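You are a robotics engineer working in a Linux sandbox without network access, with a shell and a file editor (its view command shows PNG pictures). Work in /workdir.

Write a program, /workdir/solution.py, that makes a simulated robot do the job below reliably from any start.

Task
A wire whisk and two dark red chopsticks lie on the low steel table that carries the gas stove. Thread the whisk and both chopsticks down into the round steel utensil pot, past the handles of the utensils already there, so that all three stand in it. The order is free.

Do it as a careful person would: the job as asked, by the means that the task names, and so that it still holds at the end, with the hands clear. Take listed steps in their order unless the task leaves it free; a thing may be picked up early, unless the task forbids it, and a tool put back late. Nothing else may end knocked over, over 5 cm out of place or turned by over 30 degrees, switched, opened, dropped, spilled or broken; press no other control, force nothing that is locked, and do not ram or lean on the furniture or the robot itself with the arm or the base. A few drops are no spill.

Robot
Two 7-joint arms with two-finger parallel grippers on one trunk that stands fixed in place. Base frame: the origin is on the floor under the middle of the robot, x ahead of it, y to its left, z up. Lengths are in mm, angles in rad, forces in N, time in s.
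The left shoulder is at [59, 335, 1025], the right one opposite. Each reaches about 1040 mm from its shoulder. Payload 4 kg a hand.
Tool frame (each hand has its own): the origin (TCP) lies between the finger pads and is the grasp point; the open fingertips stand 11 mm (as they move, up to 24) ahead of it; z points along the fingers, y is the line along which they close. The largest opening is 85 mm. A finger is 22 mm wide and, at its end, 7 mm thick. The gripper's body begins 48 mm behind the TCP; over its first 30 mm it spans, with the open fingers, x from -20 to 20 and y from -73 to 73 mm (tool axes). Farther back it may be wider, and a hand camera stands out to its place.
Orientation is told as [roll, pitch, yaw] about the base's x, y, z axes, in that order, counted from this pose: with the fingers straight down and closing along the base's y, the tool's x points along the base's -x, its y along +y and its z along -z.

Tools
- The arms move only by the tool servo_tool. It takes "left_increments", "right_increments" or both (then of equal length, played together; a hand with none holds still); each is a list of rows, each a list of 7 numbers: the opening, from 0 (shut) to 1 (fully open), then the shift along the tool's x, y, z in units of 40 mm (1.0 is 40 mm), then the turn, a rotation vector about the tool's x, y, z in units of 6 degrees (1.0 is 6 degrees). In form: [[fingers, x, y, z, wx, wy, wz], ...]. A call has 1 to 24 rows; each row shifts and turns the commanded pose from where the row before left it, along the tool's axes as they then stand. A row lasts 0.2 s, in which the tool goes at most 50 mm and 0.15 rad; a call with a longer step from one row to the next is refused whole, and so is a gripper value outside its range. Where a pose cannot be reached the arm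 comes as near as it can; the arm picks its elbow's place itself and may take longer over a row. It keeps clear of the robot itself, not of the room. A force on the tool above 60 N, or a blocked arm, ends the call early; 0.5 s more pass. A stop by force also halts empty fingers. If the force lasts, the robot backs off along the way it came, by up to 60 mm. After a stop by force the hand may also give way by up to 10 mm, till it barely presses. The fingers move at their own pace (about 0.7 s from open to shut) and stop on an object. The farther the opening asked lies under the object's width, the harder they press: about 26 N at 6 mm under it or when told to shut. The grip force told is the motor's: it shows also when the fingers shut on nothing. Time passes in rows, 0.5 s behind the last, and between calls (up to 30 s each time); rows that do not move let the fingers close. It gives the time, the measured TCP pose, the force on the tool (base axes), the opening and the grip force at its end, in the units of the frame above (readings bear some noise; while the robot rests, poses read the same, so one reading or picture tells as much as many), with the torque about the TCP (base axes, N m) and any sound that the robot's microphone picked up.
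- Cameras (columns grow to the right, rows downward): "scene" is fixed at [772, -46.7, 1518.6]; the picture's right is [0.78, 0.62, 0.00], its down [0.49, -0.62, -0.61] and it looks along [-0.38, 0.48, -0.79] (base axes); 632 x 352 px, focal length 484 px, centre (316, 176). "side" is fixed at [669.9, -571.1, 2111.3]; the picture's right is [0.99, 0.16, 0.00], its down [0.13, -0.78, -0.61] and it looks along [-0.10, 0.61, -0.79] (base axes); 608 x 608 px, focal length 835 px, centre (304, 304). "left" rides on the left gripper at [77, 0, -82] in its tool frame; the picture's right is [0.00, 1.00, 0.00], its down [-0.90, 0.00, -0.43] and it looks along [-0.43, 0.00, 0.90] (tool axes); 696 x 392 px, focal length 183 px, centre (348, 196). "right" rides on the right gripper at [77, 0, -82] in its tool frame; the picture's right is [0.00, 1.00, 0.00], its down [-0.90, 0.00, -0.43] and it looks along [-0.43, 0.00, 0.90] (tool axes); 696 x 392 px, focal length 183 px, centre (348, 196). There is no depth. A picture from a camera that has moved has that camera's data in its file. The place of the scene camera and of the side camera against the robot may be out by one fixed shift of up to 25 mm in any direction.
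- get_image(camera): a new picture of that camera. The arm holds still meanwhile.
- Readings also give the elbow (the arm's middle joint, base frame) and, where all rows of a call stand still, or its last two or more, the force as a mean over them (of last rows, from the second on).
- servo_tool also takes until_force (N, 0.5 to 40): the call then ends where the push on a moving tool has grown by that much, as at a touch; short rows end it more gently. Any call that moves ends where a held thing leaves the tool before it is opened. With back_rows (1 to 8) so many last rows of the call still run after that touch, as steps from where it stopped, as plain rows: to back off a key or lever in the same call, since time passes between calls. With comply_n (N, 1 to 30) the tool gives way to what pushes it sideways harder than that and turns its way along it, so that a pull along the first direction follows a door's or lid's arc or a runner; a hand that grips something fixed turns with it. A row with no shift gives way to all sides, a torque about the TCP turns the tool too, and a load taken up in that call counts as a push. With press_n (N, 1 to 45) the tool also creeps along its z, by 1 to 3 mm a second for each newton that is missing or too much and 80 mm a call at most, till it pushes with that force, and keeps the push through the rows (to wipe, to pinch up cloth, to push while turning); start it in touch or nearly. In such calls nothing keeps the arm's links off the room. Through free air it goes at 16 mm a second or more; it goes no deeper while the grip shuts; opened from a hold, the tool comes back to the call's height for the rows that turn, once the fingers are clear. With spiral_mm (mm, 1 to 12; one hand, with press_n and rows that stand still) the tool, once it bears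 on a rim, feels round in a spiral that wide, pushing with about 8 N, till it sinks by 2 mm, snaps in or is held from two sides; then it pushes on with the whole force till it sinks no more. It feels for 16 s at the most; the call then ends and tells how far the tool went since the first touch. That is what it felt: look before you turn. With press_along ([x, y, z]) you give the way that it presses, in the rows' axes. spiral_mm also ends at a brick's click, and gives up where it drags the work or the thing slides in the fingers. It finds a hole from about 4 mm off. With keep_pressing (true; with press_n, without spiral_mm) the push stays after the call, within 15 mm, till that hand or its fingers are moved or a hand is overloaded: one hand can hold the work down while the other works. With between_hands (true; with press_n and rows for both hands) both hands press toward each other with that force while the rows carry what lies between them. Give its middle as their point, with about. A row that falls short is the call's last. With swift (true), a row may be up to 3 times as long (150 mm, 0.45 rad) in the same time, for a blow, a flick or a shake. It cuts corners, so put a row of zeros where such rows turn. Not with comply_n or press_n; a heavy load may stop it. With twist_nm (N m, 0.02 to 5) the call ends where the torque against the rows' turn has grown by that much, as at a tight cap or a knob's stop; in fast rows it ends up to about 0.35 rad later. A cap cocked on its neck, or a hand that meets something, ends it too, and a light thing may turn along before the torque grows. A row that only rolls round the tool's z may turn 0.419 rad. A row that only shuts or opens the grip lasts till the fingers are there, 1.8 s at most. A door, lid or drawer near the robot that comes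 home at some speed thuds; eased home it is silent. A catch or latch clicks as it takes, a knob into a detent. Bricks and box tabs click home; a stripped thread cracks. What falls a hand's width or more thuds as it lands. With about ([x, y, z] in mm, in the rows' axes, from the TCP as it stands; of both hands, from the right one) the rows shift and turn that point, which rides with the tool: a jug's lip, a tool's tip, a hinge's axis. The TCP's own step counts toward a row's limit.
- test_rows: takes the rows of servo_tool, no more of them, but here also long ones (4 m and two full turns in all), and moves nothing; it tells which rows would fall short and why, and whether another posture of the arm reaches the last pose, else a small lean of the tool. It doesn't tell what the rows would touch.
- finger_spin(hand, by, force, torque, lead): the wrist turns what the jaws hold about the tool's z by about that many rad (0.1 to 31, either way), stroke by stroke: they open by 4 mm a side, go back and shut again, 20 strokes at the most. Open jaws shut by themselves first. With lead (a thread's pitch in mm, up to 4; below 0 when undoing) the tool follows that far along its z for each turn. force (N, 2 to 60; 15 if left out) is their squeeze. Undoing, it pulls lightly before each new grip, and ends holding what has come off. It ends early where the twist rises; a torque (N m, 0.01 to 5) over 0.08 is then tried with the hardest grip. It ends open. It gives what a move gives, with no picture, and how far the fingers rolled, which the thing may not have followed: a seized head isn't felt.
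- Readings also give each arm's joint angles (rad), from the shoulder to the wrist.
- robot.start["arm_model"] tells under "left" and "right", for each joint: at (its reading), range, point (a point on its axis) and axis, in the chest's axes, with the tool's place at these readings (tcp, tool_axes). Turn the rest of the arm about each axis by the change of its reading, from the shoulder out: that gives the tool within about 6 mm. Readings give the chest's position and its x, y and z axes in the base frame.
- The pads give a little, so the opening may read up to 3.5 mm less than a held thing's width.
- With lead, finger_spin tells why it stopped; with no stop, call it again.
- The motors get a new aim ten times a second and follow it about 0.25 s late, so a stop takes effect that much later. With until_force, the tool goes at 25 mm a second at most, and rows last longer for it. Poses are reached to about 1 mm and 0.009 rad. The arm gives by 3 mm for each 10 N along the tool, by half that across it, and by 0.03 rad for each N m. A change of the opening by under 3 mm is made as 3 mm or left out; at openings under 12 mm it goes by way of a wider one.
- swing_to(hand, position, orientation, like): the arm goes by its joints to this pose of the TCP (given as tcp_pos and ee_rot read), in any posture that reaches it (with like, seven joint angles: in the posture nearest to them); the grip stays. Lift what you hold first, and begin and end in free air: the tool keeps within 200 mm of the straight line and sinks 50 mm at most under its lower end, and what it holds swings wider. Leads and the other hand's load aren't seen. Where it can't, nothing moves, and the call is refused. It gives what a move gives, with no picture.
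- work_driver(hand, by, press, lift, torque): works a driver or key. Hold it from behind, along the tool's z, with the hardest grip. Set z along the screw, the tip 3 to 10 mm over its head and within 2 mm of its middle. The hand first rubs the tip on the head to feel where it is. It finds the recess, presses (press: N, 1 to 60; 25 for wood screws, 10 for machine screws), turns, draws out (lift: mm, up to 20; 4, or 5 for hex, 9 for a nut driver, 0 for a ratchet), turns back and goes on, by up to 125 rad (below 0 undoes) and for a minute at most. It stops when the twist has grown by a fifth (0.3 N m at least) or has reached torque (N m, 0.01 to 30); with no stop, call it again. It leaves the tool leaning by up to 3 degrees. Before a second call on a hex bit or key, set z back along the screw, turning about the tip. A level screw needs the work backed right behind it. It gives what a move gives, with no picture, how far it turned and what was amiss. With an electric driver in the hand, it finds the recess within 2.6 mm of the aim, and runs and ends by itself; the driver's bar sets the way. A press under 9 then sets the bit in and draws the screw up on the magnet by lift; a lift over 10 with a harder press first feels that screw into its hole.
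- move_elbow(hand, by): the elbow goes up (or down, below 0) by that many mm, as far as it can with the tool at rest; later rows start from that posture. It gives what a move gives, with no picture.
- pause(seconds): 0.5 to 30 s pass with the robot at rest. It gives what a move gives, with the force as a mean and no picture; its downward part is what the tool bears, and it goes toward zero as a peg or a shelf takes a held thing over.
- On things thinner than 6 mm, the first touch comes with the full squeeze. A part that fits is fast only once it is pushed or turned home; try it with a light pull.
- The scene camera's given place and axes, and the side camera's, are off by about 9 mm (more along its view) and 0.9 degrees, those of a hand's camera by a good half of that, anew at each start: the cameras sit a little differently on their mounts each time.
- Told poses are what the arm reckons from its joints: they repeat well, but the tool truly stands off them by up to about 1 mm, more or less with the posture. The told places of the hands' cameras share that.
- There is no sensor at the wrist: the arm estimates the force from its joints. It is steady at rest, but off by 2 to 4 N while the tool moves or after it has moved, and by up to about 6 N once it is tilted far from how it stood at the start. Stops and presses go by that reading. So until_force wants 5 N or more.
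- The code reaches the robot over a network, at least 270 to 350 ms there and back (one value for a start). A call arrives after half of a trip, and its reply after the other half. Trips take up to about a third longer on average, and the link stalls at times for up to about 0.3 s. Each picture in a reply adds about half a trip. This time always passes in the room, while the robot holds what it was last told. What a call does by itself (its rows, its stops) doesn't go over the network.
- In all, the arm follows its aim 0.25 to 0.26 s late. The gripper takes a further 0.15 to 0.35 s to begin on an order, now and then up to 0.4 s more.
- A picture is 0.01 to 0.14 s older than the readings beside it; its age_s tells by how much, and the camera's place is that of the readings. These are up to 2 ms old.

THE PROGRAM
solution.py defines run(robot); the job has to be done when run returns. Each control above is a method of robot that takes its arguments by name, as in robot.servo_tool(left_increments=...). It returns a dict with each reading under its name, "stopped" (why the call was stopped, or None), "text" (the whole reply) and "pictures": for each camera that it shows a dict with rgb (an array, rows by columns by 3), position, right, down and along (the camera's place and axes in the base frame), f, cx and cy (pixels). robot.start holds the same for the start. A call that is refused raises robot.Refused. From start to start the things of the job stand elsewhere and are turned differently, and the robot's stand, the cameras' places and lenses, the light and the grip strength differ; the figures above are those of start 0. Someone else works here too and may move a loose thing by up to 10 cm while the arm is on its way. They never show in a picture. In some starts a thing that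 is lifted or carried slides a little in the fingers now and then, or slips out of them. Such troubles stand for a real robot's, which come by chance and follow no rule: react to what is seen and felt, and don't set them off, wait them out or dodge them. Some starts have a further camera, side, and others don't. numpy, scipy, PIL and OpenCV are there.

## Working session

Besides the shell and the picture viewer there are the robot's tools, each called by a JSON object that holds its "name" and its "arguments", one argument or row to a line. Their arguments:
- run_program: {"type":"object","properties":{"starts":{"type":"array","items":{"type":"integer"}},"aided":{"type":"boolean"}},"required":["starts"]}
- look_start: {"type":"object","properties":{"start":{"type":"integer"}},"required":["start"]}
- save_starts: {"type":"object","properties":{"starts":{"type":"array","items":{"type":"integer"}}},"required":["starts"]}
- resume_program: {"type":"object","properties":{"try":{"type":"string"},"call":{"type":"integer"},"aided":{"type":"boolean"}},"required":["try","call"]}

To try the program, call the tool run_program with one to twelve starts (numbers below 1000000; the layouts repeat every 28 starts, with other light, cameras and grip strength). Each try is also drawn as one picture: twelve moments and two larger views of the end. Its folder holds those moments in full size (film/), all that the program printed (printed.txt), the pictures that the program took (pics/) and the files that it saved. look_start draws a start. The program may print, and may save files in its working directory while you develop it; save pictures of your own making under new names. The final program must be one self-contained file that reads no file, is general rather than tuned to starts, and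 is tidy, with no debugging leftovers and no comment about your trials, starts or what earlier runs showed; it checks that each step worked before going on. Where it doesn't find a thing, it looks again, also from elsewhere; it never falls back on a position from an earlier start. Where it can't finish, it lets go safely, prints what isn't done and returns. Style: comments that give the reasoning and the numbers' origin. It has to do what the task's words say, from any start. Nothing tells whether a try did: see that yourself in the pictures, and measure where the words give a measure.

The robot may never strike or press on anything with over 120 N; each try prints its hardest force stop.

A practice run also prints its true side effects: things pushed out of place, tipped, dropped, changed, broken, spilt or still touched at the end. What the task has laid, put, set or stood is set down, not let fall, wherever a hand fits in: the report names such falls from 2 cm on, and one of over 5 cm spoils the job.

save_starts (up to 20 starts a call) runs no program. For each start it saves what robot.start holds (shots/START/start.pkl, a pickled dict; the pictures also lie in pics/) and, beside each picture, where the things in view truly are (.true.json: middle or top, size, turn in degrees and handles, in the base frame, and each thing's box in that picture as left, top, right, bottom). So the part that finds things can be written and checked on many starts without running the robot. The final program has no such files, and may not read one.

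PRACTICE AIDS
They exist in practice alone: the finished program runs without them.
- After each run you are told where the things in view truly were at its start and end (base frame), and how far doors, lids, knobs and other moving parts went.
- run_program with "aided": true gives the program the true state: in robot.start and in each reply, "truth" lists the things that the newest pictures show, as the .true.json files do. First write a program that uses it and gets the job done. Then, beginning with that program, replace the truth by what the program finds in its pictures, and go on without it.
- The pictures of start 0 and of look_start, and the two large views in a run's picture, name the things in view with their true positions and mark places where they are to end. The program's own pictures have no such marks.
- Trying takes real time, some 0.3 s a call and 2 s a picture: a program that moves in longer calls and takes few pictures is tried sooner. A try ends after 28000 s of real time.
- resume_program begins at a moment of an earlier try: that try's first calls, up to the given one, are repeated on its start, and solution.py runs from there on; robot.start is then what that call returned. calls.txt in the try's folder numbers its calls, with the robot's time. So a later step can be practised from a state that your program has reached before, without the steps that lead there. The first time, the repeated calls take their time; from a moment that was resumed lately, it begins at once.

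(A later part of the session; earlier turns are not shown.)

{"name": "run_program", "arguments": {
  "starts": [2024,2025,2026,2027,2028,2029,2030,2031,2032,2033,2034,2035]
}}

```text
start 2024: the program ran to its end; ended at 690 s after 277 calls; force stops 0; side effects: none; picture: runs/031_start2024/film.png
truly, at the start (base frame, mm): whisk middle [695.0, 130.0, 707.0], turned 177.0 degrees; utensil pot top [935.0, 65.0, 684.0], turned 0.0 degrees; red lacquer chopstick middle [678.0, -157.0, 683.0], turned 176.0 degrees; red lacquer chopstick middle [630.0, -70.0, 683.0], turned 0.0 degrees; near burner knob middle [532.0, 345.0, 789.0], turned to 0.0 degrees (shut 0.0, open 160.0); black wok middle [712.0, 286.0, 912.0], turned -132.0 degrees; glass wok lid middle [765.0, 345.0, 984.0], turned 0.0 degrees
truly, at the end (base frame, mm): whisk middle [933.0, 103.0, 817.0], turned 24.0 degrees; utensil pot top [935.0, 65.0, 684.0], turned 0.0 degrees; red lacquer chopstick middle [912.0, 79.0, 789.0], turned 49.0 degrees; red lacquer chopstick middle [918.0, 80.0, 788.0], turned -121.0 degrees
truly, parts that move: near burner knob turns from 0 (shut) to 160 (open) degrees: 0 at the start, 0 to 0 on the way, 0 at the end; steel worktop first drawer slides from 0 (shut) to 464 (open) mm: 0 at the start, 0 to 0 on the way, 0 at the end; steel worktop first left door turns from 0 (shut) to 92 (open) degrees: 0 at the start, 0 to 0 on the way, 0 at the end
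All three stand in the pot.

start 2025: the program ran to its end; ended at 584 s after 238 calls; force stops 0; side effects: none; picture: runs/031_start2025/film.png
truly, at the start (base frame, mm): whisk middle [634.0, 35.0, 707.0], turned -175.0 degrees; red lacquer chopstick middle [630.0, -200.0, 683.0], turned 0.0 degrees; red lacquer chopstick middle [630.0, -120.0, 683.0], turned 0.0 degrees; near burner knob middle [532.0, 295.0, 789.0], turned to 0.0 degrees (shut 0.0, open 160.0); black wok middle [712.0, 236.0, 912.0], turned -132.0 degrees; glass wok lid middle [765.0, 295.0, 984.0], turned 0.0 degrees; slotted wooden block middle [845.0, -115.0, 750.0], turned 0.0 degrees; steel skimmer middle [916.0, -30.0, 811.0], turned 64.0 degrees
truly, at the end (base frame, mm): whisk middle [941.0, 44.0, 819.0], turned 27.0 degrees; red lacquer chopstick middle [910.0, 32.0, 781.0], turned -98.0 degrees; red lacquer chopstick middle [910.0, 44.0, 783.0], turned -116.0 degrees; far burner knob middle [532.0, 630.0, 789.0], turned to 0.0 degrees (shut 0.0, open 160.0)
truly, parts that move: near burner knob turns from 0 (shut) to 160 (open) degrees: 0 at the start, 0 to 0 on the way, 0 at the end; far burner knob turns from 0 (shut) to 160 (open) degrees: 0 at the start, 0 to 0 on the way, 0 at the end; steel worktop first drawer slides from 0 (shut) to 464 (open) mm: 0 at the start, 0 to 0 on the way, 0 at the end
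All three stand in the pot.

start 2026: the program ran to its end; ended at 795 s after 322 calls; force stops 0; side effects: none; picture: runs/031_start2026/film.png
truly, at the start (base frame, mm): whisk middle [674.0, 62.0, 707.0], turned -160.0 degrees; utensil pot top [935.0, 15.0, 684.0], turned 0.0 degrees; red lacquer chopstick middle [701.0, -221.0, 683.0], turned -9.0 degrees; red lacquer chopstick middle [630.0, -120.0, 683.0], turned 0.0 degrees; near burner knob middle [532.0, 295.0, 789.0], turned to 0.0 degrees (shut 0.0, open 160.0); black wok middle [712.0, 236.0, 912.0], turned -132.0 degrees; glass wok lid middle [765.0, 295.0, 984.0], turned 0.0 degrees; slotted wooden block middle [845.0, -115.0, 750.0], turned 0.0 degrees
truly, at the end (base frame, mm): whisk middle [744.0, 96.0, 697.0], turned -180.0 degrees; utensil pot top [935.0, 15.0, 684.0], turned 0.0 degrees; red lacquer chopstick middle [921.0, 38.0, 779.0], turned -119.0 degrees; red lacquer chopstick middle [927.0, 44.0, 780.0], turned -135.0 degrees; far burner knob middle [532.0, 630.0, 789.0], turned to 0.0 degrees (shut 0.0, open 160.0)
truly, parts that move: near burner knob turns from 0 (shut) to 160 (open) degrees: 0 at the start, 0 to 0 on the way, 0 at the end; far burner knob turns from 0 (shut) to 160 (open) degrees: 0 at the start, 0 to 0 on the way, 0 at the end; steel worktop first drawer slides from 0 (shut) to 464 (open) mm: 0 at the start, 0 to 0 on the way, 0 at the end; steel worktop first left door turns from 0 (shut) to 92 (open) degrees: 0 at the start, 0 to 0 on the way, 0 at the end
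Looking again: the fingers shut to 0.0 mm on the whisk.
Looking again: a swing ended early: stopped (right hand): the held thing left the tool; the commanded pose is now the measured one.
Looking again: something is in the way down.
Looking again: the chopstick did not come up with the hand.
Looking again: the whisk is no longer where it was.
Not set into the pot: whisk.

start 2027: the program ran to its end; ended at 699 s after 284 calls; force stops 0; side effects: none; picture: runs/031_start2027/film.png
truly, at the start (base frame, mm): whisk middle [660.0, 152.0, 707.0], turned 10.0 degrees; utensil pot top [935.0, 115.0, 684.0], turned 0.0 degrees; red lacquer chopstick middle [651.0, -124.0, 683.0], turned -171.0 degrees; red lacquer chopstick middle [630.0, -20.0, 683.0], turned 0.0 degrees; near burner knob middle [532.0, 395.0, 789.0], turned to 0.0 degrees (shut 0.0, open 160.0); black wok middle [712.0, 336.0, 912.0], turned -132.0 degrees; glass wok lid middle [765.0, 395.0, 984.0], turned 0.0 degrees; steel worktop first drawer middle [750.0, -475.0, 648.0], slid to 0.0 (shut 0.0, open 464.0); slotted wooden block middle [845.0, -15.0, 750.0], turned 0.0 degrees; steel skimmer middle [916.0, 70.0, 811.0], turned 64.0 degrees
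truly, at the end (base frame, mm): whisk middle [933.0, 148.0, 819.0], turned 30.0 degrees; utensil pot top [935.0, 115.0, 684.0], turned 0.0 degrees; red lacquer chopstick middle [905.0, 140.0, 784.0], turned 71.0 degrees; red lacquer chopstick middle [913.0, 134.0, 780.0], turned -102.0 degrees
truly, parts that move: near burner knob turns from 0 (shut) to 160 (open) degrees: 0 at the start, 0 to 0 on the way, 0 at the end; steel worktop first drawer slides from 0 (shut) to 464 (open) mm: 0 at the start, 0 to 0 on the way, 0 at the end; steel worktop first left door turns from 0 (shut) to 92 (open) degrees: 0 at the start, 0 to 0 on the way, 0 at the end
Looking again: the whisk is no longer where it was.
All three stand in the pot.

start 2028: the program ran to its end; ended at 738 s after 307 calls; force stops 0; side effects: none; picture: runs/031_start2028/film.png
truly, at the start (base frame, mm): whisk middle [680.0, -20.0, 707.0], turned 0.0 degrees; red lacquer chopstick middle [709.0, -216.0, 683.0], turned 174.0 degrees; red lacquer chopstick middle [630.0, -120.0, 683.0], turned 0.0 degrees; near burner knob middle [532.0, 295.0, 789.0], turned to 0.0 degrees (shut 0.0, open 160.0); black wok middle [712.0, 236.0, 912.0], turned -132.0 degrees; glass wok lid middle [765.0, 295.0, 984.0], turned 0.0 degrees; steel skimmer middle [916.0, -30.0, 811.0], turned 64.0 degrees; steel ladle middle [932.0, -32.0, 820.0], turned 60.0 degrees
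truly, at the end (base frame, mm): whisk middle [945.0, 48.0, 814.0], turned 41.0 degrees; red lacquer chopstick middle [912.0, 34.0, 782.0], turned 74.0 degrees; red lacquer chopstick middle [904.0, 39.0, 784.0], turned -108.0 degrees; far burner knob middle [532.0, 630.0, 789.0], turned to 0.0 degrees (shut 0.0, open 160.0)
truly, parts that move: near burner knob turns from 0 (shut) to 160 (open) degrees: 0 at the start, 0 to 0 on the way, 0 at the end; far burner knob turns from 0 (shut) to 160 (open) degrees: 0 at the start, 0 to 0 on the way, 0 at the end; steel worktop first drawer slides from 0 (shut) to 464 (open) mm: 0 at the start, 0 to 0 on the way, 0 at the end; steel worktop first left door turns from 0 (shut) to 92 (open) degrees: 0 at the start, 0 to 0 on the way, 0 at the end
Looking again: a swing ended early: stopped (right hand): the held thing left the tool; the commanded pose is now the measured one.
All three stand in the pot.

start 2029: the program ran to its end; ended at 638 s after 261 calls; force stops 0; side effects: none; picture: runs/031_start2029/film.png
truly, at the start (base frame, mm): whisk middle [635.0, 3.0, 707.0], turned 165.0 degrees; red lacquer chopstick middle [615.0, -254.0, 683.0], turned -147.0 degrees; red lacquer chopstick middle [630.0, -170.0, 683.0], turned 0.0 degrees; near burner knob middle [532.0, 245.0, 789.0], turned to 0.0 degrees (shut 0.0, open 160.0); black wok middle [712.0, 186.0, 912.0], turned -132.0 degrees; glass wok lid middle [765.0, 245.0, 984.0], turned 0.0 degrees; slotted wooden block middle [845.0, -165.0, 750.0], turned 0.0 degrees; steel skimmer middle [916.0, -80.0, 811.0], turned 64.0 degrees; steel ladle middle [932.0, -82.0, 820.0], turned 60.0 degrees
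truly, at the end (base frame, mm): whisk middle [942.0, -5.0, 819.0], turned 19.0 degrees; red lacquer chopstick middle [917.0, -12.0, 782.0], turned -121.0 degrees; red lacquer chopstick middle [913.0, -5.0, 783.0], turned -121.0 degrees; far burner knob middle [532.0, 580.0, 789.0], turned to 0.0 degrees (shut 0.0, open 160.0)
truly, parts that move: near burner knob turns from 0 (shut) to 160 (open) degrees: 0 at the start, 0 to 0 on the way, 0 at the end; far burner knob turns from 0 (shut) to 160 (open) degrees: 0 at the start, 0 to 0 on the way, 0 at the end; steel worktop first drawer slides from 0 (shut) to 464 (open) mm: 0 at the start, 0 to 0 on the way, 0 at the end; steel worktop first left door turns from 0 (shut) to 92 (open) degrees: 0 at the start, 0 to 0 on the way, 0 at the end
All three stand in the pot.

start 2030: the program ran to its end; ended at 600 s after 241 calls; force stops 0; side effects: none; picture: runs/031_start2030/film.png
truly, at the start (base frame, mm): whisk middle [683.0, 21.0, 707.0], turned 177.0 degrees; utensil pot top [935.0, 15.0, 684.0], turned 0.0 degrees; red lacquer chopstick middle [630.0, -200.0, 683.0], turned 0.0 degrees; red lacquer chopstick middle [630.0, -120.0, 683.0], turned 0.0 degrees; near burner knob middle [532.0, 295.0, 789.0], turned to 0.0 degrees (shut 0.0, open 160.0); black wok middle [712.0, 236.0, 912.0], turned -132.0 degrees; glass wok lid middle [765.0, 295.0, 984.0], turned 0.0 degrees; slotted wooden block middle [845.0, -115.0, 750.0], turned 0.0 degrees; steel skimmer middle [916.0, -30.0, 811.0], turned 64.0 degrees; steel worktop first drawer middle [750.0, -575.0, 648.0], slid to 0.0 (shut 0.0, open 464.0); steel ladle middle [932.0, -32.0, 820.0], turned 60.0 degrees
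truly, at the end (base frame, mm): whisk middle [939.0, 45.0, 819.0], turned 30.0 degrees; utensil pot top [935.0, 15.0, 684.0], turned 0.0 degrees; red lacquer chopstick middle [913.0, 37.0, 783.0], turned 65.0 degrees; red lacquer chopstick middle [909.0, 42.0, 783.0], turned -114.0 degrees; far burner knob middle [532.0, 630.0, 789.0], turned to 0.0 degrees (shut 0.0, open 160.0)
truly, parts that move: near burner knob turns from 0 (shut) to 160 (open) degrees: 0 at the start, 0 to 0 on the way, 0 at the end; steel worktop first drawer slides from 0 (shut) to 464 (open) mm: 0 at the start, 0 to 0 on the way, 0 at the end; far burner knob turns from 0 (shut) to 160 (open) degrees: 0 at the start, 0 to 0 on the way, 0 at the end; steel worktop first left door turns from 0 (shut) to 92 (open) degrees: 0 at the start, 0 to 0 on the way, 0 at the end
All three stand in the pot.

start 2031: the program ran to its end; ended at 664 s after 278 calls; force stops 0; side effects: none; picture: runs/031_start2031/film.png
truly, at the start (base frame, mm): whisk middle [634.0, 21.0, 707.0], turned 171.0 degrees; red lacquer chopstick middle [660.0, -259.0, 683.0], turned -173.0 degrees; red lacquer chopstick middle [630.0, -170.0, 683.0], turned 0.0 degrees; near burner knob middle [532.0, 245.0, 789.0], turned to 0.0 degrees (shut 0.0, open 160.0); black wok middle [712.0, 186.0, 912.0], turned -132.0 degrees; glass wok lid middle [765.0, 245.0, 984.0], turned 0.0 degrees; slotted wooden block middle [845.0, -165.0, 750.0], turned 0.0 degrees; steel skimmer middle [916.0, -80.0, 811.0], turned 64.0 degrees; steel ladle middle [932.0, -82.0, 820.0], turned 60.0 degrees
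truly, at the end (base frame, mm): whisk middle [930.0, -4.0, 819.0], turned 40.0 degrees; red lacquer chopstick middle [900.0, -13.0, 785.0], turned 79.0 degrees; red lacquer chopstick middle [918.0, -21.0, 790.0], turned -120.0 degrees; far burner knob middle [532.0, 580.0, 789.0], turned to 0.0 degrees (shut 0.0, open 160.0)
truly, parts that move: near burner knob turns from 0 (shut) to 160 (open) degrees: 0 at the start, 0 to 0 on the way, 0 at the end; far burner knob turns from 0 (shut) to 160 (open) degrees: 0 at the start, 0 to 0 on the way, 0 at the end; steel worktop first drawer slides from 0 (shut) to 464 (open) mm: 0 at the start, 0 to 0 on the way, 0 at the end; steel worktop first left door turns from 0 (shut) to 92 (open) degrees: 0 at the start, 0 to 0 on the way, 0 at the end
All three stand in the pot.

start 2032: the program ran to its end; ended at 622 s after 264 calls; force stops 0; side effects: none; picture: runs/031_start2032/film.png
truly, at the start (base frame, mm): whisk middle [679.0, 13.0, 707.0], turned 177.0 degrees; red lacquer chopstick middle [656.0, -259.0, 683.0], turned 11.0 degrees; red lacquer chopstick middle [630.0, -170.0, 683.0], turned 0.0 degrees; near burner knob middle [532.0, 245.0, 789.0], turned to 0.0 degrees (shut 0.0, open 160.0); black wok middle [712.0, 186.0, 912.0], turned -132.0 degrees; glass wok lid middle [765.0, 245.0, 984.0], turned 0.0 degrees; slotted wooden block middle [845.0, -165.0, 750.0], turned 0.0 degrees; steel skimmer middle [916.0, -80.0, 811.0], turned 64.0 degrees
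truly, at the end (base frame, mm): whisk middle [945.0, 2.0, 813.0], turned 35.0 degrees; red lacquer chopstick middle [918.0, -35.0, 789.0], turned -152.0 degrees; red lacquer chopstick middle [922.0, -28.0, 788.0], turned -155.0 degrees; far burner knob middle [532.0, 580.0, 789.0], turned to 0.0 degrees (shut 0.0, open 160.0)
truly, parts that move: near burner knob turns from 0 (shut) to 160 (open) degrees: 0 at the start, 0 to 0 on the way, 0 at the end; far burner knob turns from 0 (shut) to 160 (open) degrees: 0 at the start, 0 to 0 on the way, 0 at the end; steel worktop first drawer slides from 0 (shut) to 464 (open) mm: 0 at the start, 0 to 0 on the way, 0 at the end; steel worktop first left door turns from 0 (shut) to 92 (open) degrees: 0 at the start, 0 to 0 on the way, 0 at the end
Looking again: the whisk is no longer where it was.
All three stand in the pot.

start 2033: the program ran to its end; ended at 668 s after 259 calls; force stops 0; side effects: none; picture: runs/031_start2033/film.png
truly, at the start (base frame, mm): whisk middle [555.0, -452.0, 707.0], turned -58.0 degrees; utensil pot top [707.0, -686.0, 684.0], turned -45.0 degrees; red lacquer chopstick middle [446.0, -739.0, 683.0], turned -36.0 degrees; red lacquer chopstick middle [396.0, -566.0, 683.0], turned -45.0 degrees; steel skimmer middle [662.0, -704.0, 811.0], turned 19.0 degrees; slotted wooden block middle [552.0, -714.0, 750.0], turned -45.0 degrees; steel ladle middle [672.0, -717.0, 820.0], turned 15.0 degrees; steel wok turner middle [690.0, -728.0, 826.0], turned 14.0 degrees; steel utensil pot middle [707.0, -686.0, 755.0], turned -45.0 degrees; near burner knob middle [620.0, -203.0, 789.0], turned to 0.0 degrees (shut 0.0, open 160.0); black wok middle [706.0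, -372.0, 912.0], turned -177.0 degrees; glass wok lid middle [785.0, -367.0, 984.0], turned -45.0 degrees
truly, at the end (base frame, mm): whisk middle [732.0, -663.0, 819.0], turned -20.0 degrees; utensil pot top [707.0, -686.0, 684.0], turned -45.0 degrees; red lacquer chopstick middle [709.0, -656.0, 782.0], turned -161.0 degrees; red lacquer chopstick middle [710.0, -650.0, 783.0], turned 20.0 degrees; dish dryer lid middle [263.0, 776.0, 1130.0], turned to -0.0 degrees (shut 0.0, open 100.0); dish dryer middle [187.0, 852.0, 1065.0], turned 45.0 degrees
truly, parts that move: near burner knob turns from 0 (shut) to 160 (open) degrees: 0 at the start, 0 to 0 on the way, 0 at the end; steel worktop first drawer slides from 0 (shut) to 464 (open) mm: 0 at the start, 0 to 0 on the way, 0 at the end; far burner knob turns from 0 (shut) to 160 (open) degrees: 0 at the start, 0 to 0 on the way, 0 at the end; dish dryer lid turns from 0 (shut) to 100 (open) degrees: -0 at the start, -0 to -0 on the way, -0 at the end
Looking again: the chopstick is no longer where it was.
All three stand in the pot.

start 2034: the program ran to its end; ended at 737 s after 298 calls; force stops 0; side effects: none; picture: runs/031_start2034/film.png
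truly, at the start (base frame, mm): whisk middle [680.0, -70.0, 707.0], turned 0.0 degrees; red lacquer chopstick middle [672.0, -275.0, 683.0], turned 6.0 degrees; red lacquer chopstick middle [630.0, -170.0, 683.0], turned 0.0 degrees; black wok middle [712.0, 186.0, 912.0], turned -132.0 degrees; near burner knob middle [532.0, 245.0, 789.0], turned to 0.0 degrees (shut 0.0, open 160.0); glass wok lid middle [765.0, 245.0, 984.0], turned 0.0 degrees; steel skimmer middle [916.0, -80.0, 811.0], turned 64.0 degrees
truly, at the end (base frame, mm): whisk middle [943.0, -7.0, 817.0], turned 34.0 degrees; red lacquer chopstick middle [918.0, -21.0, 789.0], turned -134.0 degrees; red lacquer chopstick middle [914.0, -16.0, 788.0], turned -136.0 degrees; far burner knob middle [532.0, 580.0, 789.0], turned to 0.0 degrees (shut 0.0, open 160.0)
truly, parts that move: near burner knob turns from 0 (shut) to 160 (open) degrees: 0 at the start, 0 to 0 on the way, 0 at the end; far burner knob turns from 0 (shut) to 160 (open) degrees: 0 at the start, 0 to 0 on the way, 0 at the end; steel worktop first drawer slides from 0 (shut) to 464 (open) mm: 0 at the start, 0 to 0 on the way, 0 at the end
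Looking again: the whisk is no longer where it was.
All three stand in the pot.

start 2035: the program ran to its end; ended at 711 s after 281 calls; force stops 0; side effects: none; picture: runs/031_start2035/film.png
truly, at the start (base frame, mm): whisk middle [693.0, 47.0, 707.0], turned 6.0 degrees; utensil pot top [935.0, 65.0, 684.0], turned 0.0 degrees; red lacquer chopstick middle [701.0, -158.0, 683.0], turned 14.0 degrees; red lacquer chopstick middle [630.0, -70.0, 683.0], turned 0.0 degrees; black wok middle [712.0, 286.0, 912.0], turned -132.0 degrees; near burner knob middle [532.0, 345.0, 789.0], turned to 0.0 degrees (shut 0.0, open 160.0); glass wok lid middle [765.0, 345.0, 984.0], turned 0.0 degrees
truly, at the end (base frame, mm): whisk middle [935.0, 104.0, 818.0], turned 21.0 degrees; utensil pot top [935.0, 65.0, 684.0], turned 0.0 degrees; red lacquer chopstick middle [909.0, 87.0, 782.0], turned -106.0 degrees; red lacquer chopstick middle [903.0, 91.0, 786.0], turned -109.0 degrees
truly, parts that move: near burner knob turns from 0 (shut) to 160 (open) degrees: 0 at the start, 0 to 0 on the way, 0 at the end; steel worktop first drawer slides from 0 (shut) to 464 (open) mm: 0 at the start, 0 to 0 on the way, 0 at the end
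All three stand in the pot.
```

```bash
cd /workdir && ls runs/031_start2026 && cat runs/031_start2026/printed.txt && ls runs/031_start2026/pics | tail -40 && wc -l runs/031_start2026/calls.txt
```

```text
calls.txt
film
film.png
pics
printed.txt
solution.py
Looking again: the fingers shut to 0.0 mm on the whisk.
Looking again: a swing ended early: stopped (right hand): the held thing left the tool; the commanded pose is now the measured one.
Looking again: something is in the way down.
Looking again: the chopstick did not come up with the hand.
Looking again: the whisk is no longer where it was.
Not set into the pot: whisk.
251_right.json
251_right.png
254_right.json
254_right.png
259_right.json
259_right.png
265_right.json
265_right.png
277_right.json
277_right.png
280_right.json
280_right.png
285_right.json
285_right.png
291_right.json
291_right.png
306_left.json
306_left.png
309_left.json
309_left.png
323_right.json
323_right.png
326_right.json
326_right.png
331_right.json
331_right.png
335_right.json
335_right.png
346_right.json
346_right.png
349_right.json
349_right.png
354_right.json
354_right.png
361_right.json
361_right.png
364_right.json
364_right.png
369_right.json
369_right.png
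321 runs/031_start2026/calls.txt
```

View /workdir/runs/031_start2026/film.png

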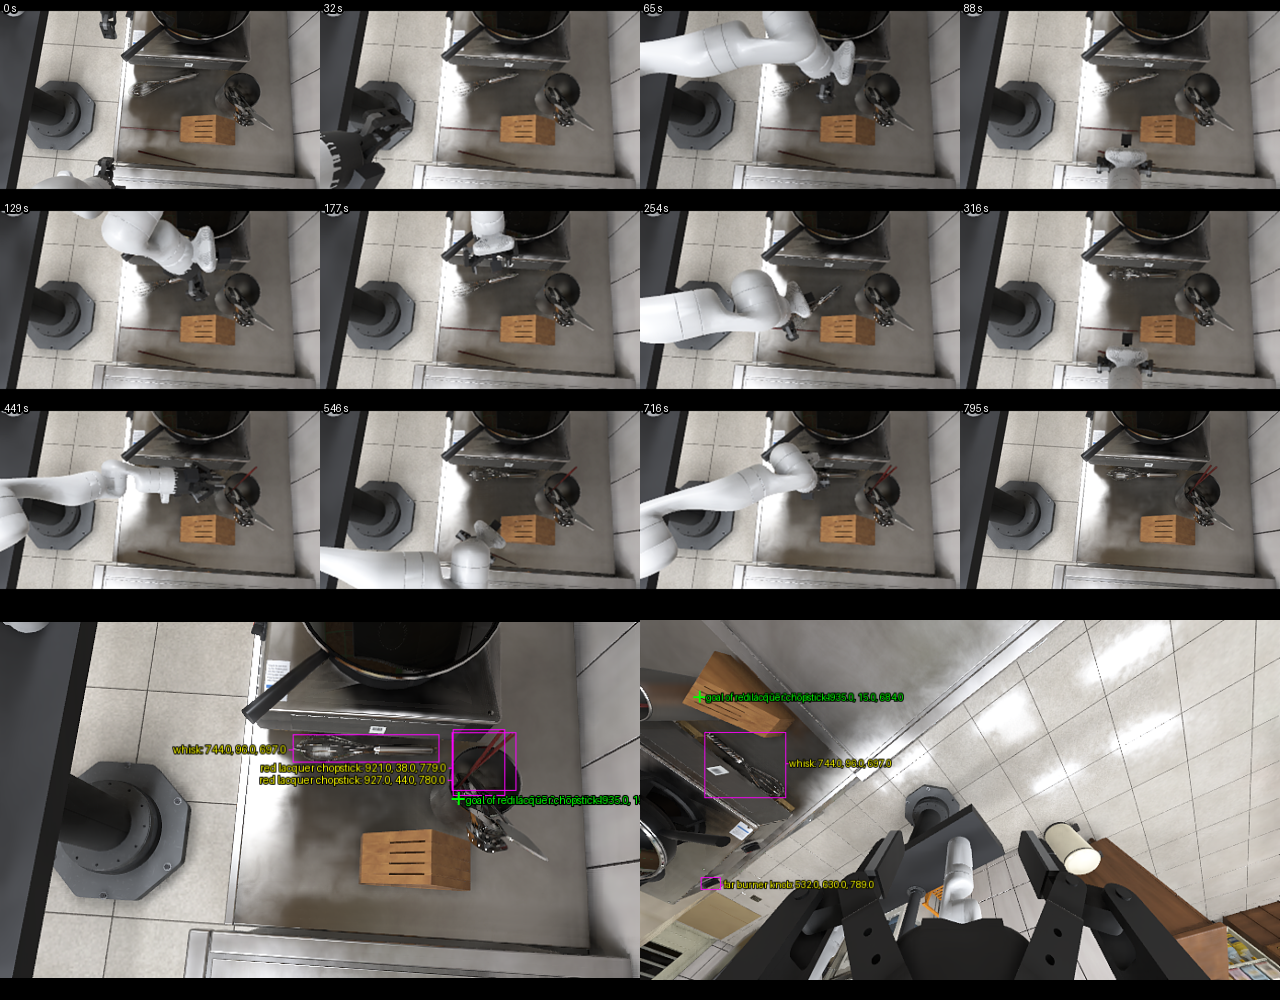

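```bash
cd /workdir && ls -la src dev | head -80; wc -l src/*; cat src/m6_job*
```

```text
dev:
total 416
drwxr-xr-x  2 agent agent 4096 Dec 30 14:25 .
drwxr-xr-x 12 agent agent 4096 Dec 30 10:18 ..
-rw-r--r--  1 agent agent 3017 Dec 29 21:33 aided.py
-rw-r--r--  1 agent agent 1833 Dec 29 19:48 base.py
-rw-r--r--  1 agent agent 4629 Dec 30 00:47 data.py
-rw-r--r--  1 agent agent 1705 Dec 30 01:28 e1.py
-rw-r--r--  1 agent agent 4221 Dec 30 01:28 e2.py
-rw-r--r--  1 agent agent 2817 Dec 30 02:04 e3.py
-rw-r--r--  1 agent agent 8052 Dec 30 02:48 e4.py
-rw-r--r--  1 agent agent 2097 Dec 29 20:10 e5.py
-rw-r--r--  1 agent agent  580 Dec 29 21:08 e6.py
-rw-r--r--  1 agent agent  143 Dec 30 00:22 ed.py
-rw-r--r--  1 agent agent 2375 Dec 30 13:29 exp_grip.py
-rw-r--r--  1 agent agent 2187 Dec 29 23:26 fake.py
-rw-r--r--  1 agent agent  895 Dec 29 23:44 grips.py
-rw-r--r--  1 agent agent 1501 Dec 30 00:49 hw.py
-rw-r--r--  1 agent agent 2769 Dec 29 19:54 kin.py
-rw-r--r--  1 agent agent  615 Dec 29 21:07 lg.py
-rw-r--r--  1 agent agent 1269 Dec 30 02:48 mc.py
-rw-r--r--  1 agent agent 1930 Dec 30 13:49 mc2.py
-rw-r--r--  1 agent agent 1311 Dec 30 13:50 mc3.py
-rw-r--r--  1 agent agent 1197 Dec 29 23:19 off.py
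-rw-r--r--  1 agent agent 5479 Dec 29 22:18 old_m5a.py
-rw-r--r--  1 agent agent 3471 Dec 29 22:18 old_m5b.py
-rw-r--r--  1 agent agent  932 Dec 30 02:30 p36.py
-rw-r--r--  1 agent agent 3187 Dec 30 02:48 rec.py
-rw-r--r--  1 agent agent  866 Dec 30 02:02 rt.py
-rw-r--r--  1 agent agent 3091 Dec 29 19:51 sfm.py
-rw-r--r--  1 agent agent  883 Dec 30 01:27 sl2.py
-rw-r--r--  1 agent agent  956 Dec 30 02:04 sl3.py
-rw-r--r--  1 agent agent  731 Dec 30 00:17 slip.py
-rw-r--r--  1 agent agent  283 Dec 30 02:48 sm.sh
-rw-r--r--  1 agent agent 1741 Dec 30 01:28 sv.py
-rw-r--r--  1 agent agent  689 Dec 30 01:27 sv2.py
-rw-r--r--  1 agent agent  695 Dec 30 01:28 sv3.py
-rw-r--r--  1 agent agent  673 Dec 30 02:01 sv4.py
-rw-r--r--  1 agent agent  361 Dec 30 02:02 sv5.py
-rw-r--r--  1 agent agent  684 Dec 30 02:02 sv6.py
-rw-r--r--  1 agent agent 1647 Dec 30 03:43 sw.py
-rw-r--r--  1 agent agent 1679 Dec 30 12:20 sw2.py
-rw-r--r--  1 agent agent 1548 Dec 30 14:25 sw3.py
-rw-r--r--  1 agent agent 1982 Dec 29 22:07 sweep.py
-rw-r--r--  1 agent agent  354 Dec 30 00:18 t1.py
-rw-r--r--  1 agent agent 1324 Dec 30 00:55 t10.py
-rw-r--r--  1 agent agent  290 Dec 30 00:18 t2.py
-rw-r--r--  1 agent agent  724 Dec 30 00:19 t3.py
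-rw-r--r--  1 agent agent  936 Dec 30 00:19 t4.py
-rw-r--r--  1 agent agent  789 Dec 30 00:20 t5.py
-rw-r--r--  1 agent agent  764 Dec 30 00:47 t6.py
-rw-r--r--  1 agent agent 2292 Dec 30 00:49 t7.py
-rw-r--r--  1 agent agent 1193 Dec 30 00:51 t8.py
-rw-r--r--  1 agent agent 1450 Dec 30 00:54 t9.py
-rw-r--r--  1 agent agent  905 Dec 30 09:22 t_.py
-rw-r--r--  1 agent agent 1587 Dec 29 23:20 t_all.py
-rw-r--r--  1 agent agent  720 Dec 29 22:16 t_e.py
-rw-r--r--  1 agent agent 1549 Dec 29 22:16 t_e2.py
-rw-r--r--  1 agent agent 1143 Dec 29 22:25 t_f.py
-rw-r--r--  1 agent agent  707 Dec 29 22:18 t_fine.py
-rw-r--r--  1 agent agent  721 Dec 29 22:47 t_g.py
-rw-r--r--  1 agent agent 1504 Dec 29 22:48 t_g2.py
-rw-r--r--  1 agent agent  516 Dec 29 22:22 t_h.py
-rw-r--r--  1 agent agent  879 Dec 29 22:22 t_h2.py
-rw-r--r--  1 agent agent  608 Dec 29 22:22 t_h3.py
-rw-r--r--  1 agent agent 1491 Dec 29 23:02 t_hs.py
-rw-r--r--  1 agent agent  871 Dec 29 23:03 t_hs2.py
-rw-r--r--  1 agent agent  851 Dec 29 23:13 t_hs3.py
-rw-r--r--  1 agent agent 1379 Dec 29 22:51 t_hw.py
-rw-r--r--  1 agent agent  710 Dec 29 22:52 t_hw2.py
-rw-r--r--  1 agent agent  436 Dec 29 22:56 t_hw3.py
-rw-r--r--  1 agent agent  872 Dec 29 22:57 t_hw4.py
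-rw-r--r--  1 agent agent 3039 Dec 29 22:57 t_hw5.py
-rw-r--r--  1 agent agent 1037 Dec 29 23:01 t_hw6.py
-rw-r--r--  1 agent agent 1414 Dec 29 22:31 t_i.py
-rw-r--r--  1 agent agent 2835 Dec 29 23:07 t_k.py
-rw-r--r--  1 agent agent 1146 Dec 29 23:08 t_k2.py
-rw-r--r--  1 agent agent 2717 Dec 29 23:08 t_k3.py
-rw-r--r--  1 agent agent 1134 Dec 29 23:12 t_k4.py
-rw-r--r--  1 agent agent 1336 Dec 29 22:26 t_m.py
  187 src/m1_geom.py
  124 src/m2_world.py
  215 src/m3_motion.py
  229 src/m4_plan.py
  216 src/m5a_view.py
   55 src/m5b_room.py
  123 src/m5c_items.py
  410 src/m6_job.py
 1559 total


# ---------------------------------------------------------------- the job

# Views of the bay in its frame: the camera's place, the point in the picture's middle, and the
# heading of the picture's top. The fingers hide the lower part of a picture, so the point lies
# at the near edge of what is wanted. The turns between them also show how the camera is mounted.
HIGH_VIEWS = [((-20, 130, 470), (150, 150, 0), 10),
              ((300, 200, 500), (330, 240, 0), 20),
              ((200, 300, 500), (250, 330, 0), -50)]
POT_VIEW = ((340, 230, 430), (330, 240, 0), 20)
TABLE_VIEWS = [((200, 240, 380), (200, 290, 0), -90),
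               ((150, 190, 330), (70, 190, 0), 0),
               ((190, 80, 330), (190, 40, 0), 90)]
CORNER_VIEWS = [((-60, 80, 300), (20, 100, 0), 20),
                ((-40, 260, 380), (30, 250, 0), -20),
                ((400, 60, 400), (400, 60, 0), 10),
                ((380, 220, 480), (400, 260, 0), 0)]


def viewing(place, target, up):
    """The tool pose that puts the camera at a place and the target in its picture's middle."""
    sight = unit(np.subtract(target, place))
    return pose(axes(sight, np.cross(sight, up)), place) @ np.linalg.inv(CAMERA)


def lookouts(body, hand):
    """Tool poses from which the other hand's camera has a clear sight of the item that a hand holds
    over the pot, and their costs: the mm of its swivel that one px stands for."""
    world, tool = body.world, body.tool(hand)
    item, target = body.held[hand].moved(tool), apply(world.pot, Z * 70)
    balls, tools, costs = hand_balls(body.width(hand)), [], []
    for bearing, distance, height in itertools.product(range(90, 271, 10), (260, 360, 480), (300, 390, 480)):
        place = target + world.bay[:3, :3] @ turn(Z, bearing) @ [distance, 0, height]
        aside = abs(unit((place - target) * [1, 1, 0]) @ tool[:3, 1])
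        rays = np.linspace(item.at([0, 60, 120]), place, 30)[2:].reshape(-1, 3)
        in_hand = np.linalg.norm(local(tool, rays)[:, None] - balls[:, :3], axis=2) < balls[:, 3]
        hidden = (in_hand.any(1) | (world.distance(rays) < 0)).reshape(-1, 3).any(0).sum()
        if aside > 0.35 and hidden < 3:
            for off in (0, -25, 25, -45, 45):      # the picture is wide enough to look past the pot
                tools.append(viewing(place, place + turn(Z, off) @ (target - place), Z))
                costs.append(np.linalg.norm(place - item.middle) / 183 / aside + 2 * hidden + abs(off) / 100)
    return np.reshape(tools, (-1, 4, 4)), np.array(costs)


def kinds(items):
    return collections.Counter(item.kind for item in items)


class Job:
    def __init__(self, robot):
        self.robot, self.body = robot, Body(robot)
        self.world = None
        self.mounts = dict.fromkeys(HANDS, pose())      # each hand camera against its told place
        self.busy = None        # the hand that is out over the table
        self.watching = False   # whether the other hand has come to watch that one
        self.done = collections.Counter()       # what stands in the pot, by kind

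    # ------------------------------------------------------------ looking

    def look(self, hand):
        view = View(self.robot.get_image(camera=hand)["pictures"][hand], self.body.tool(hand), self.body.width(hand))
        view.pose = view.told @ self.mounts[hand]
        return view

    def rise(self, hand):
        """Straight up from the start, where a hand may hang right beside the wok's handle,
        till the fingers are 500 mm over the table or the wrist nears the hood."""
        body = self.body
        tool, wrist = body.tool(hand), np.array([(0, 0, z, 50) for z in (-230, -270, -310)])
        tools = along(tool, Z * (self.world.table + 500 - tool[2, 3]), 12)
        q, arrived = body.arms[hand].inverse(tools, np.tile(body.joints(hand), (12, 1)))
        gaps = body.gap(hand, q, wrist, alone=True)
        clear = np.cumprod(arrived & (gaps >= min(gaps[0], 10))).sum()
        if clear > 1 and tools[-1, 2, 3] > tool[2, 3]:
            body.line(hand, tools[clear - 1], until_force=15)

    def park(self, hand):
        """Up before its own shoulder and off to the side, out of the other arm's way."""
        shoulder = self.body.arms[hand].shoulder
        side = np.sign(shoulder[1])
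        options = list(itertools.product((20, 35, 50, 70, 90), (380, 450), (170, 60)))
        try:
            self.body.go(hand, [pose(turn(Z, 180 + side * heading) @ TOOL_DOWN,
                                     shoulder + turn(Z, side * heading) @ [reach, 0, height])
                                for heading, reach, height in options],
                         [abs(heading - 35) / 40 - height / 100 for heading, _, height in options])
        except Setback as setback:
            print("The %s arm stays where it is: %s." % (hand, setback))

    def use(self, hand):
        if self.busy == other(hand):
            self.park(self.busy)
        self.busy = hand

    def tour(self, hand, stops):
        """Pictures from about these places, as far as the arm gets to them; it may stay back
        toward its shoulder and turn the picture. Open fingers hide the least."""
        self.use(hand)
        views, shoulder = [], local(self.world.bay, self.body.arms[hand].shoulder)
        options = list(itertools.product((0, -15, 15, -35, 35), (0, 45, 100, 170)))
        for place, target, heading in stops:
            back = unit((shoulder - place) * [1, 1, 0]) + 0.4 * Z
            try:
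                self.body.go(hand, [self.world.bay @ viewing(place + back * off, target, turn(Z, heading + twist) @ X)
                                    for twist, off in options], [abs(twist) / 20 + off / 35 for twist, off in options])
            except Setback:
                continue
            if self.body.opening[hand] < FULL_OPENING:
                self.body.fingers(hand, FULL_OPENING)
            views.append(self.look(hand))
        return views

    def find_bay(self):
        """From the pictures of the start; failing that, from new ones with the hands a little higher."""
        body, pictures = self.body, self.robot.start["pictures"]
        for _ in range(3):
            bay = rough_bay([View(picture, width=body.width(camera) if camera in HANDS else None)
                             for camera, picture in pictures.items()])
            if bay is not None:
                return bay
            for hand in HANDS:
                body.line(hand, shifted(body.tool(hand), 50 * Z), until_force=10)
            pictures = {camera: self.robot.get_image(camera=camera)["pictures"][camera] for camera in pictures}
        raise Setback("the table beside the stove was not found")

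    def find_room(self):
        """Each hand in turn looks at the bay, first from above all that may stand in it. Its
        views tell how its camera is mounted, and then place the furniture to about 2 mm."""
        body = self.body
        world = self.world = body.world = World(self.find_bay())
        middle = apply(world.bay, (300, 200, 300))
        order = sorted(HANDS, key=lambda hand: np.linalg.norm(body.arms[hand].shoulder - middle))
        for hand in order:
            self.rise(hand)
        self.busy, exact = order[1], []
        for hand in order + order[:1]:      # the nearer hand has a second go if its first gave too little
            if hand in body.hands:
                continue
            views = self.tour(hand, HIGH_VIEWS)
            if world.pot is None:
                if not views or not place_furniture(world, views):
                    continue
                world.doubt = 12
            views += self.tour(hand, [POT_VIEW] + TABLE_VIEWS)
            if len(views) < 4:
                continue
            self.mounts[hand] = mount_error(views)
            for view in views:
                view.pose = view.told @ self.mounts[hand]
            if place_furniture(world, exact + views):
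                world.doubt, exact = 0, exact + views
                body.hands.append(hand)
        if not body.hands:
            raise Setback("the utensil pot was not found")

    def missing(self, lying=()):
        """The kinds of what neither stands in the pot nor is among these lying items."""
        return list((WANTED - self.done - kinds(lying)).elements())

    def survey(self):
        """Finds what lies on the table; where something is unaccounted for, it also looks into
        the corners, and then with the other hand."""
        world, views = self.world, []
        hands = sorted(self.body.hands, key=lambda hand: hand != self.busy)
        for hand, stops in [(hand, stops) for hand in hands for stops in (TABLE_VIEWS, CORNER_VIEWS)]:
            views += self.tour(hand, stops)
            if len(views) < 2:
                continue
            if not furniture_in_place(world, views):
                place_furniture(world, views + self.tour(hand, HIGH_VIEWS))
            world.lying = find_lying(world, views)
            if not self.missing(world.lying):
                break
        self.done &= WANTED - kinds(world.lying)        # what lies on the table is not in the pot

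    # ------------------------------------------------------------ at the table

    def come_to(self, hand, q, item, opening):
        """Travels to the start of the way in and looks again from there, since somebody may
        have moved the item. Gives the shift from where it was thought to lie to where it lies."""
        self.use(hand)
        self.body.fingers(hand, opening)
        if not self.body.travel(hand, q):
            raise Setback("the %s arm has no clear way to the %s" % (hand, item.kind))
        shift = lying_shift(self.world, self.look(hand), item)
        if shift is None:
            raise Setback("the %s is no longer where it was" % item.kind)
        return shift

    def reach_down(self, hand, tool, ease):
        """Along the fingers to a pose at the table. The table's height is known to about 2 mm
        only, so for a thin thing the fingertips feel for it and then ease off by some mm."""
        body, ahead = self.body, tool[:3, 2]
        body.line(hand, shifted(tool, -APPROACH * ahead))
        if body.feel(hand, shifted(tool, -8 * ahead), 8, step=15) > 3:
            raise Setback("something is in the way down")
        over_edge = local(self.world.bay, apply(tool, Z * fingertip(0)))[0] < 0
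        if not ease or over_edge:
            body.feel(hand, tool, 5)
            return
        slant = -1 / ahead[2]       # mm along the fingers for each mm of height
        left = body.feel(hand, shifted(tool, 8 * slant * ahead), 5, expected=10 * slant, step=2)
        if not 0.7 < left / slant < 12:
            raise Setback("the table is not where it was seen")
        body.line(hand, shifted(body.tool(hand), Z * ease))

    def back_out(self, hand, tool):
        """Back along the fingers to the start of the way in to a pose; tells whether it was stopped."""
        now = self.body.tool(hand)
        left = APPROACH + (now[:3, 3] - tool[:3, 3]) @ now[:3, 2]
        return self.body.line(hand, shifted(now, -left * now[:3, 2]), step=15)

    def shift(self, item, hand, q, tool, opening, move):
        """Pushes an item, or with open fingers takes and draws it, away from what keeps the hand from
        its proper grip; the next survey shows the outcome."""
        body = self.body
        seen = self.come_to(hand, q, item, opening)
        try:
            self.reach_down(hand, seen @ tool, 1.3 if item.kind == "chopstick" else 0)
            if opening:
                body.fingers(hand, 0.0)
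            body.feel(hand, seen @ move @ np.linalg.inv(seen) @ body.tool(hand), 8, step=4)
        finally:
            if opening:
                body.fingers(hand, opening)
            self.back_out(hand, seen @ tool if body.tool(hand)[2, 3] > tool[2, 3] + 8 else body.tool(hand))

    def pick(self, item, hand, q, tool, in_hand):
        """Shuts the fingers on an item; their opening tells whether they have it."""
        body, opening = self.body, OPENINGS[item.kind]
        tool = self.come_to(hand, q, item, opening) @ tool
        try:
            self.reach_down(hand, tool, 0.6 if item.kind == "chopstick" else 0)
            body.fingers(hand, 0.0)
            low, high = (30, 58) if item.kind == "whisk" else (4, 8)
            if not low < body.width(hand) < high:
                raise Setback("the fingers shut to %.1f mm on the %s" % (body.width(hand), item.kind))
        except Setback:
            body.fingers(hand, opening)
            self.back_out(hand, tool)
            raise
        body.held[hand] = in_hand.moved(np.linalg.inv(body.tool(hand)) @ tool)
        self.world.lying.remove(item)

    def way_up(self, hand):
        """Straight up where that is clear, which keeps the item over the table; else back along the fingers."""
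        tool = self.body.tool(hand)
        gaps = self.world.gap(along(tool, APPROACH * Z), self.body.balls(hand), ("table",))
        return Z if gaps.min() >= min(gaps[0], GRIP_ROOM) - 1 else -tool[:3, 2]

    def lay_back(self, hand, in_hand, gripped):
        """Lays the held item down on the table again, or failing that on what is under it. If it has
        swivelled since it was gripped, its end meets the table first, and the pushes turn it flat again."""
        body = self.body
        lift = 50 + max(self.world.table - apply(gripped, body.held[hand].ends[0])[2], 0)
        try:
            if not body.lost(hand):
                body.go(hand, *resting_tools(self.world, in_hand, gripped, lift))
                body.feel(hand, shifted(body.tool(hand), -lift * Z), 8, expected=3)
        except Setback:
            if not body.lost(hand):
                body.feel(hand, shifted(body.tool(hand), -500 * Z), 6)
        touched = not body.lost(hand)
        self.let_go(hand)
        if touched:
            self.back_out(hand, body.tool(hand))

    def let_go(self, hand):
        item, self.body.held[hand] = self.body.held[hand], None
        self.body.fingers(hand, OPENINGS[item.kind])

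    # ------------------------------------------------------------ at the pot

    def measure(self, hand):
        """The other hand looks at the held item, which may have swivelled between the pads, and at
        the pot, which may have been moved. Tells how far the item's lower end has strayed."""
        body, before, watcher = self.body, self.body.held[hand], other(hand)
        for attempt in range(3):
            if body.lost(hand):
                raise Setback("the %s slipped out of the fingers" % before.kind)
            if attempt or not self.watching:
                self.watching = True
                tools, costs = lookouts(body, hand)
                try:
                    body.go(watcher, tools, costs + body.tried(tools), room=20)
                except Setback as setback:
                    print("Going on by touch alone: %s." % setback)
                    return 0
            view, tool = self.look(watcher), body.tool(hand)
            seen, score = held_item(view, tool, body.width(hand), before.moved(tool))
            # From a lookout both score 0.15 at the least; a pot that is 30 mm off scores about 0.05.
            if min(score, score_in_place(POT, self.world.pot, [view])) > 0.12:
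                body.held[hand] = seen.moved(np.linalg.inv(tool))
                return np.linalg.norm(body.held[hand].ends[0] - before.ends[0])
            body.failed.append(body.tool(watcher))
        raise Setback("the %s does not show over the pot" % before.kind)

    def hover(self, hand, slot):
        """Brings the held item over the pot's mouth; gives the tool pose that stands it in the slot,
        or None if the hand does not get there."""
        body = self.body
        for _ in range(4):
            before = body.held[hand]
            plan = plan_setting(body, hand, before, slot, body.joints(hand))
            if plan is None:
                return None
            if body.travel(hand, plan[1]) and self.measure(hand) < 20:
                # What is left is made up for by a shift, for which the plan has room.
                return shifted(plan[2], apply(plan[2], before.ends[0]) - apply(plan[2], body.held[hand].ends[0]))
        return None

    def lower(self, hand, tool, way):
        """Feels the held item down a way of shifts from a pose. In case it has slid up in the fingers,
        they go on by up to 40 mm, which still leaves them over the rim. Gives the height over that
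        pose at which the item touched, or was seen to stray."""
        body, up = self.body, self.world.pot[:3, :3] @ SLOT_AXIS
        body.line(hand, shifted(tool, way[0]))
        if (body.feel(hand, shifted(tool, way[1]), 5) < 3 and self.measure(hand) < 15
                and body.feel(hand, shifted(tool, way[2]), 5) < 3):
            body.feel(hand, shifted(tool, -40 * up), 5, expected=48)
        return (body.tool(hand)[:3, 3] - tool[:3, 3]) @ up

    def set_in(self, hand):
        """Stands the held item on the pot's floor and lets go. Where a handle blocks the way,
        it comes out again and tries the next slot."""
        body, world = self.body, self.world
        kind, up, touches = body.held[hand].kind, world.pot[:3, :3] @ SLOT_AXIS, []
        for slot in SLOTS[kind]:
            tool = self.hover(hand, slot)
            if tool is None:
                continue
            way = descent(world, kind, slot)
            height = self.lower(hand, tool, way)
            # Two touches at one height are the floor too: the item has slid down in the fingers.
            if height < 12 or height < 35 and any(abs(height - touch) < 3 for touch in touches):
                break
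            if body.lost(hand) and height < POT_RIM - 20:       # it slipped out inside the pot
                break
            touches.append(height)
            body.follow(hand, [shifted(tool, step) for step in way[2::-1] if step @ up > height], 15)
            self.measure(hand)
        else:
            raise Setback("the %s found no way down to the pot's floor" % kind)
        # With its foot on the floor, an item's middle is under the rim, so it can lean but not topple out.
        body.line(hand, shifted(body.tool(hand), up))       # 1 mm takes the push off the pot
        self.let_go(hand)
        now = body.tool(hand)
        body.line(hand, shifted(now, -60 * now[:3, 2]), step=10)
        world.standing.append(STANDING[kind])
        self.done[kind] += 1

    # ------------------------------------------------------------ the whole job

    def transfer(self, item, hand, *plan):
        self.pick(item, hand, *plan)
        in_hand, gripped = self.body.held[hand], self.body.tool(hand)
        try:
            stopped = self.body.line(hand, shifted(gripped, APPROACH * self.way_up(hand)), step=15)
            if stopped or self.body.lost(hand):
                raise Setback("the %s did not come up with the hand" % item.kind)
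            self.set_in(hand)
        finally:
            if self.watching:
                self.watching = False
                self.park(other(hand))
            if self.body.held[hand] is not None:
                self.lay_back(hand, in_hand, gripped)

    def next_step(self):
        """The whisk goes first, while the gap in the pot is still wide. Gives (action, item, plan) or None."""
        for kind in PROFILES:
            for action, planner in ((self.transfer, plan_pick), (self.shift, plan_shift)):
                for item in self.world.lying:
                    plan = item.kind == kind and planner(self.body, item)
                    if plan:
                        return action, item, plan
        return None

    def work(self):
        """Every round begins with a new survey, so that whatever was moved, missed or has slipped
        out is taken from where it now lies."""
        self.find_room()
        idle = 0
        for _ in range(30):     # ten rounds an item
            self.survey()
            step = self.next_step()
            if step is None:
                idle += 1
                if idle == 2 or not self.missing():
                    break
                continue
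            action, item, plan = step
            try:
                action(item, *plan)
            except Setback as setback:
                print("Looking again: %s." % setback)
                self.body.failed.append(plan[2])


def run(robot):
    job = Job(robot)
    try:
        job.work()
    except (Setback, robot.Refused) as trouble:
        print("Stopped: %s." % trouble)
    if job.busy:
        job.park(job.busy)
    missing = job.missing()
    print("Not set into the pot: %s." % ", ".join(missing) if missing else "All three stand in the pot.")
```

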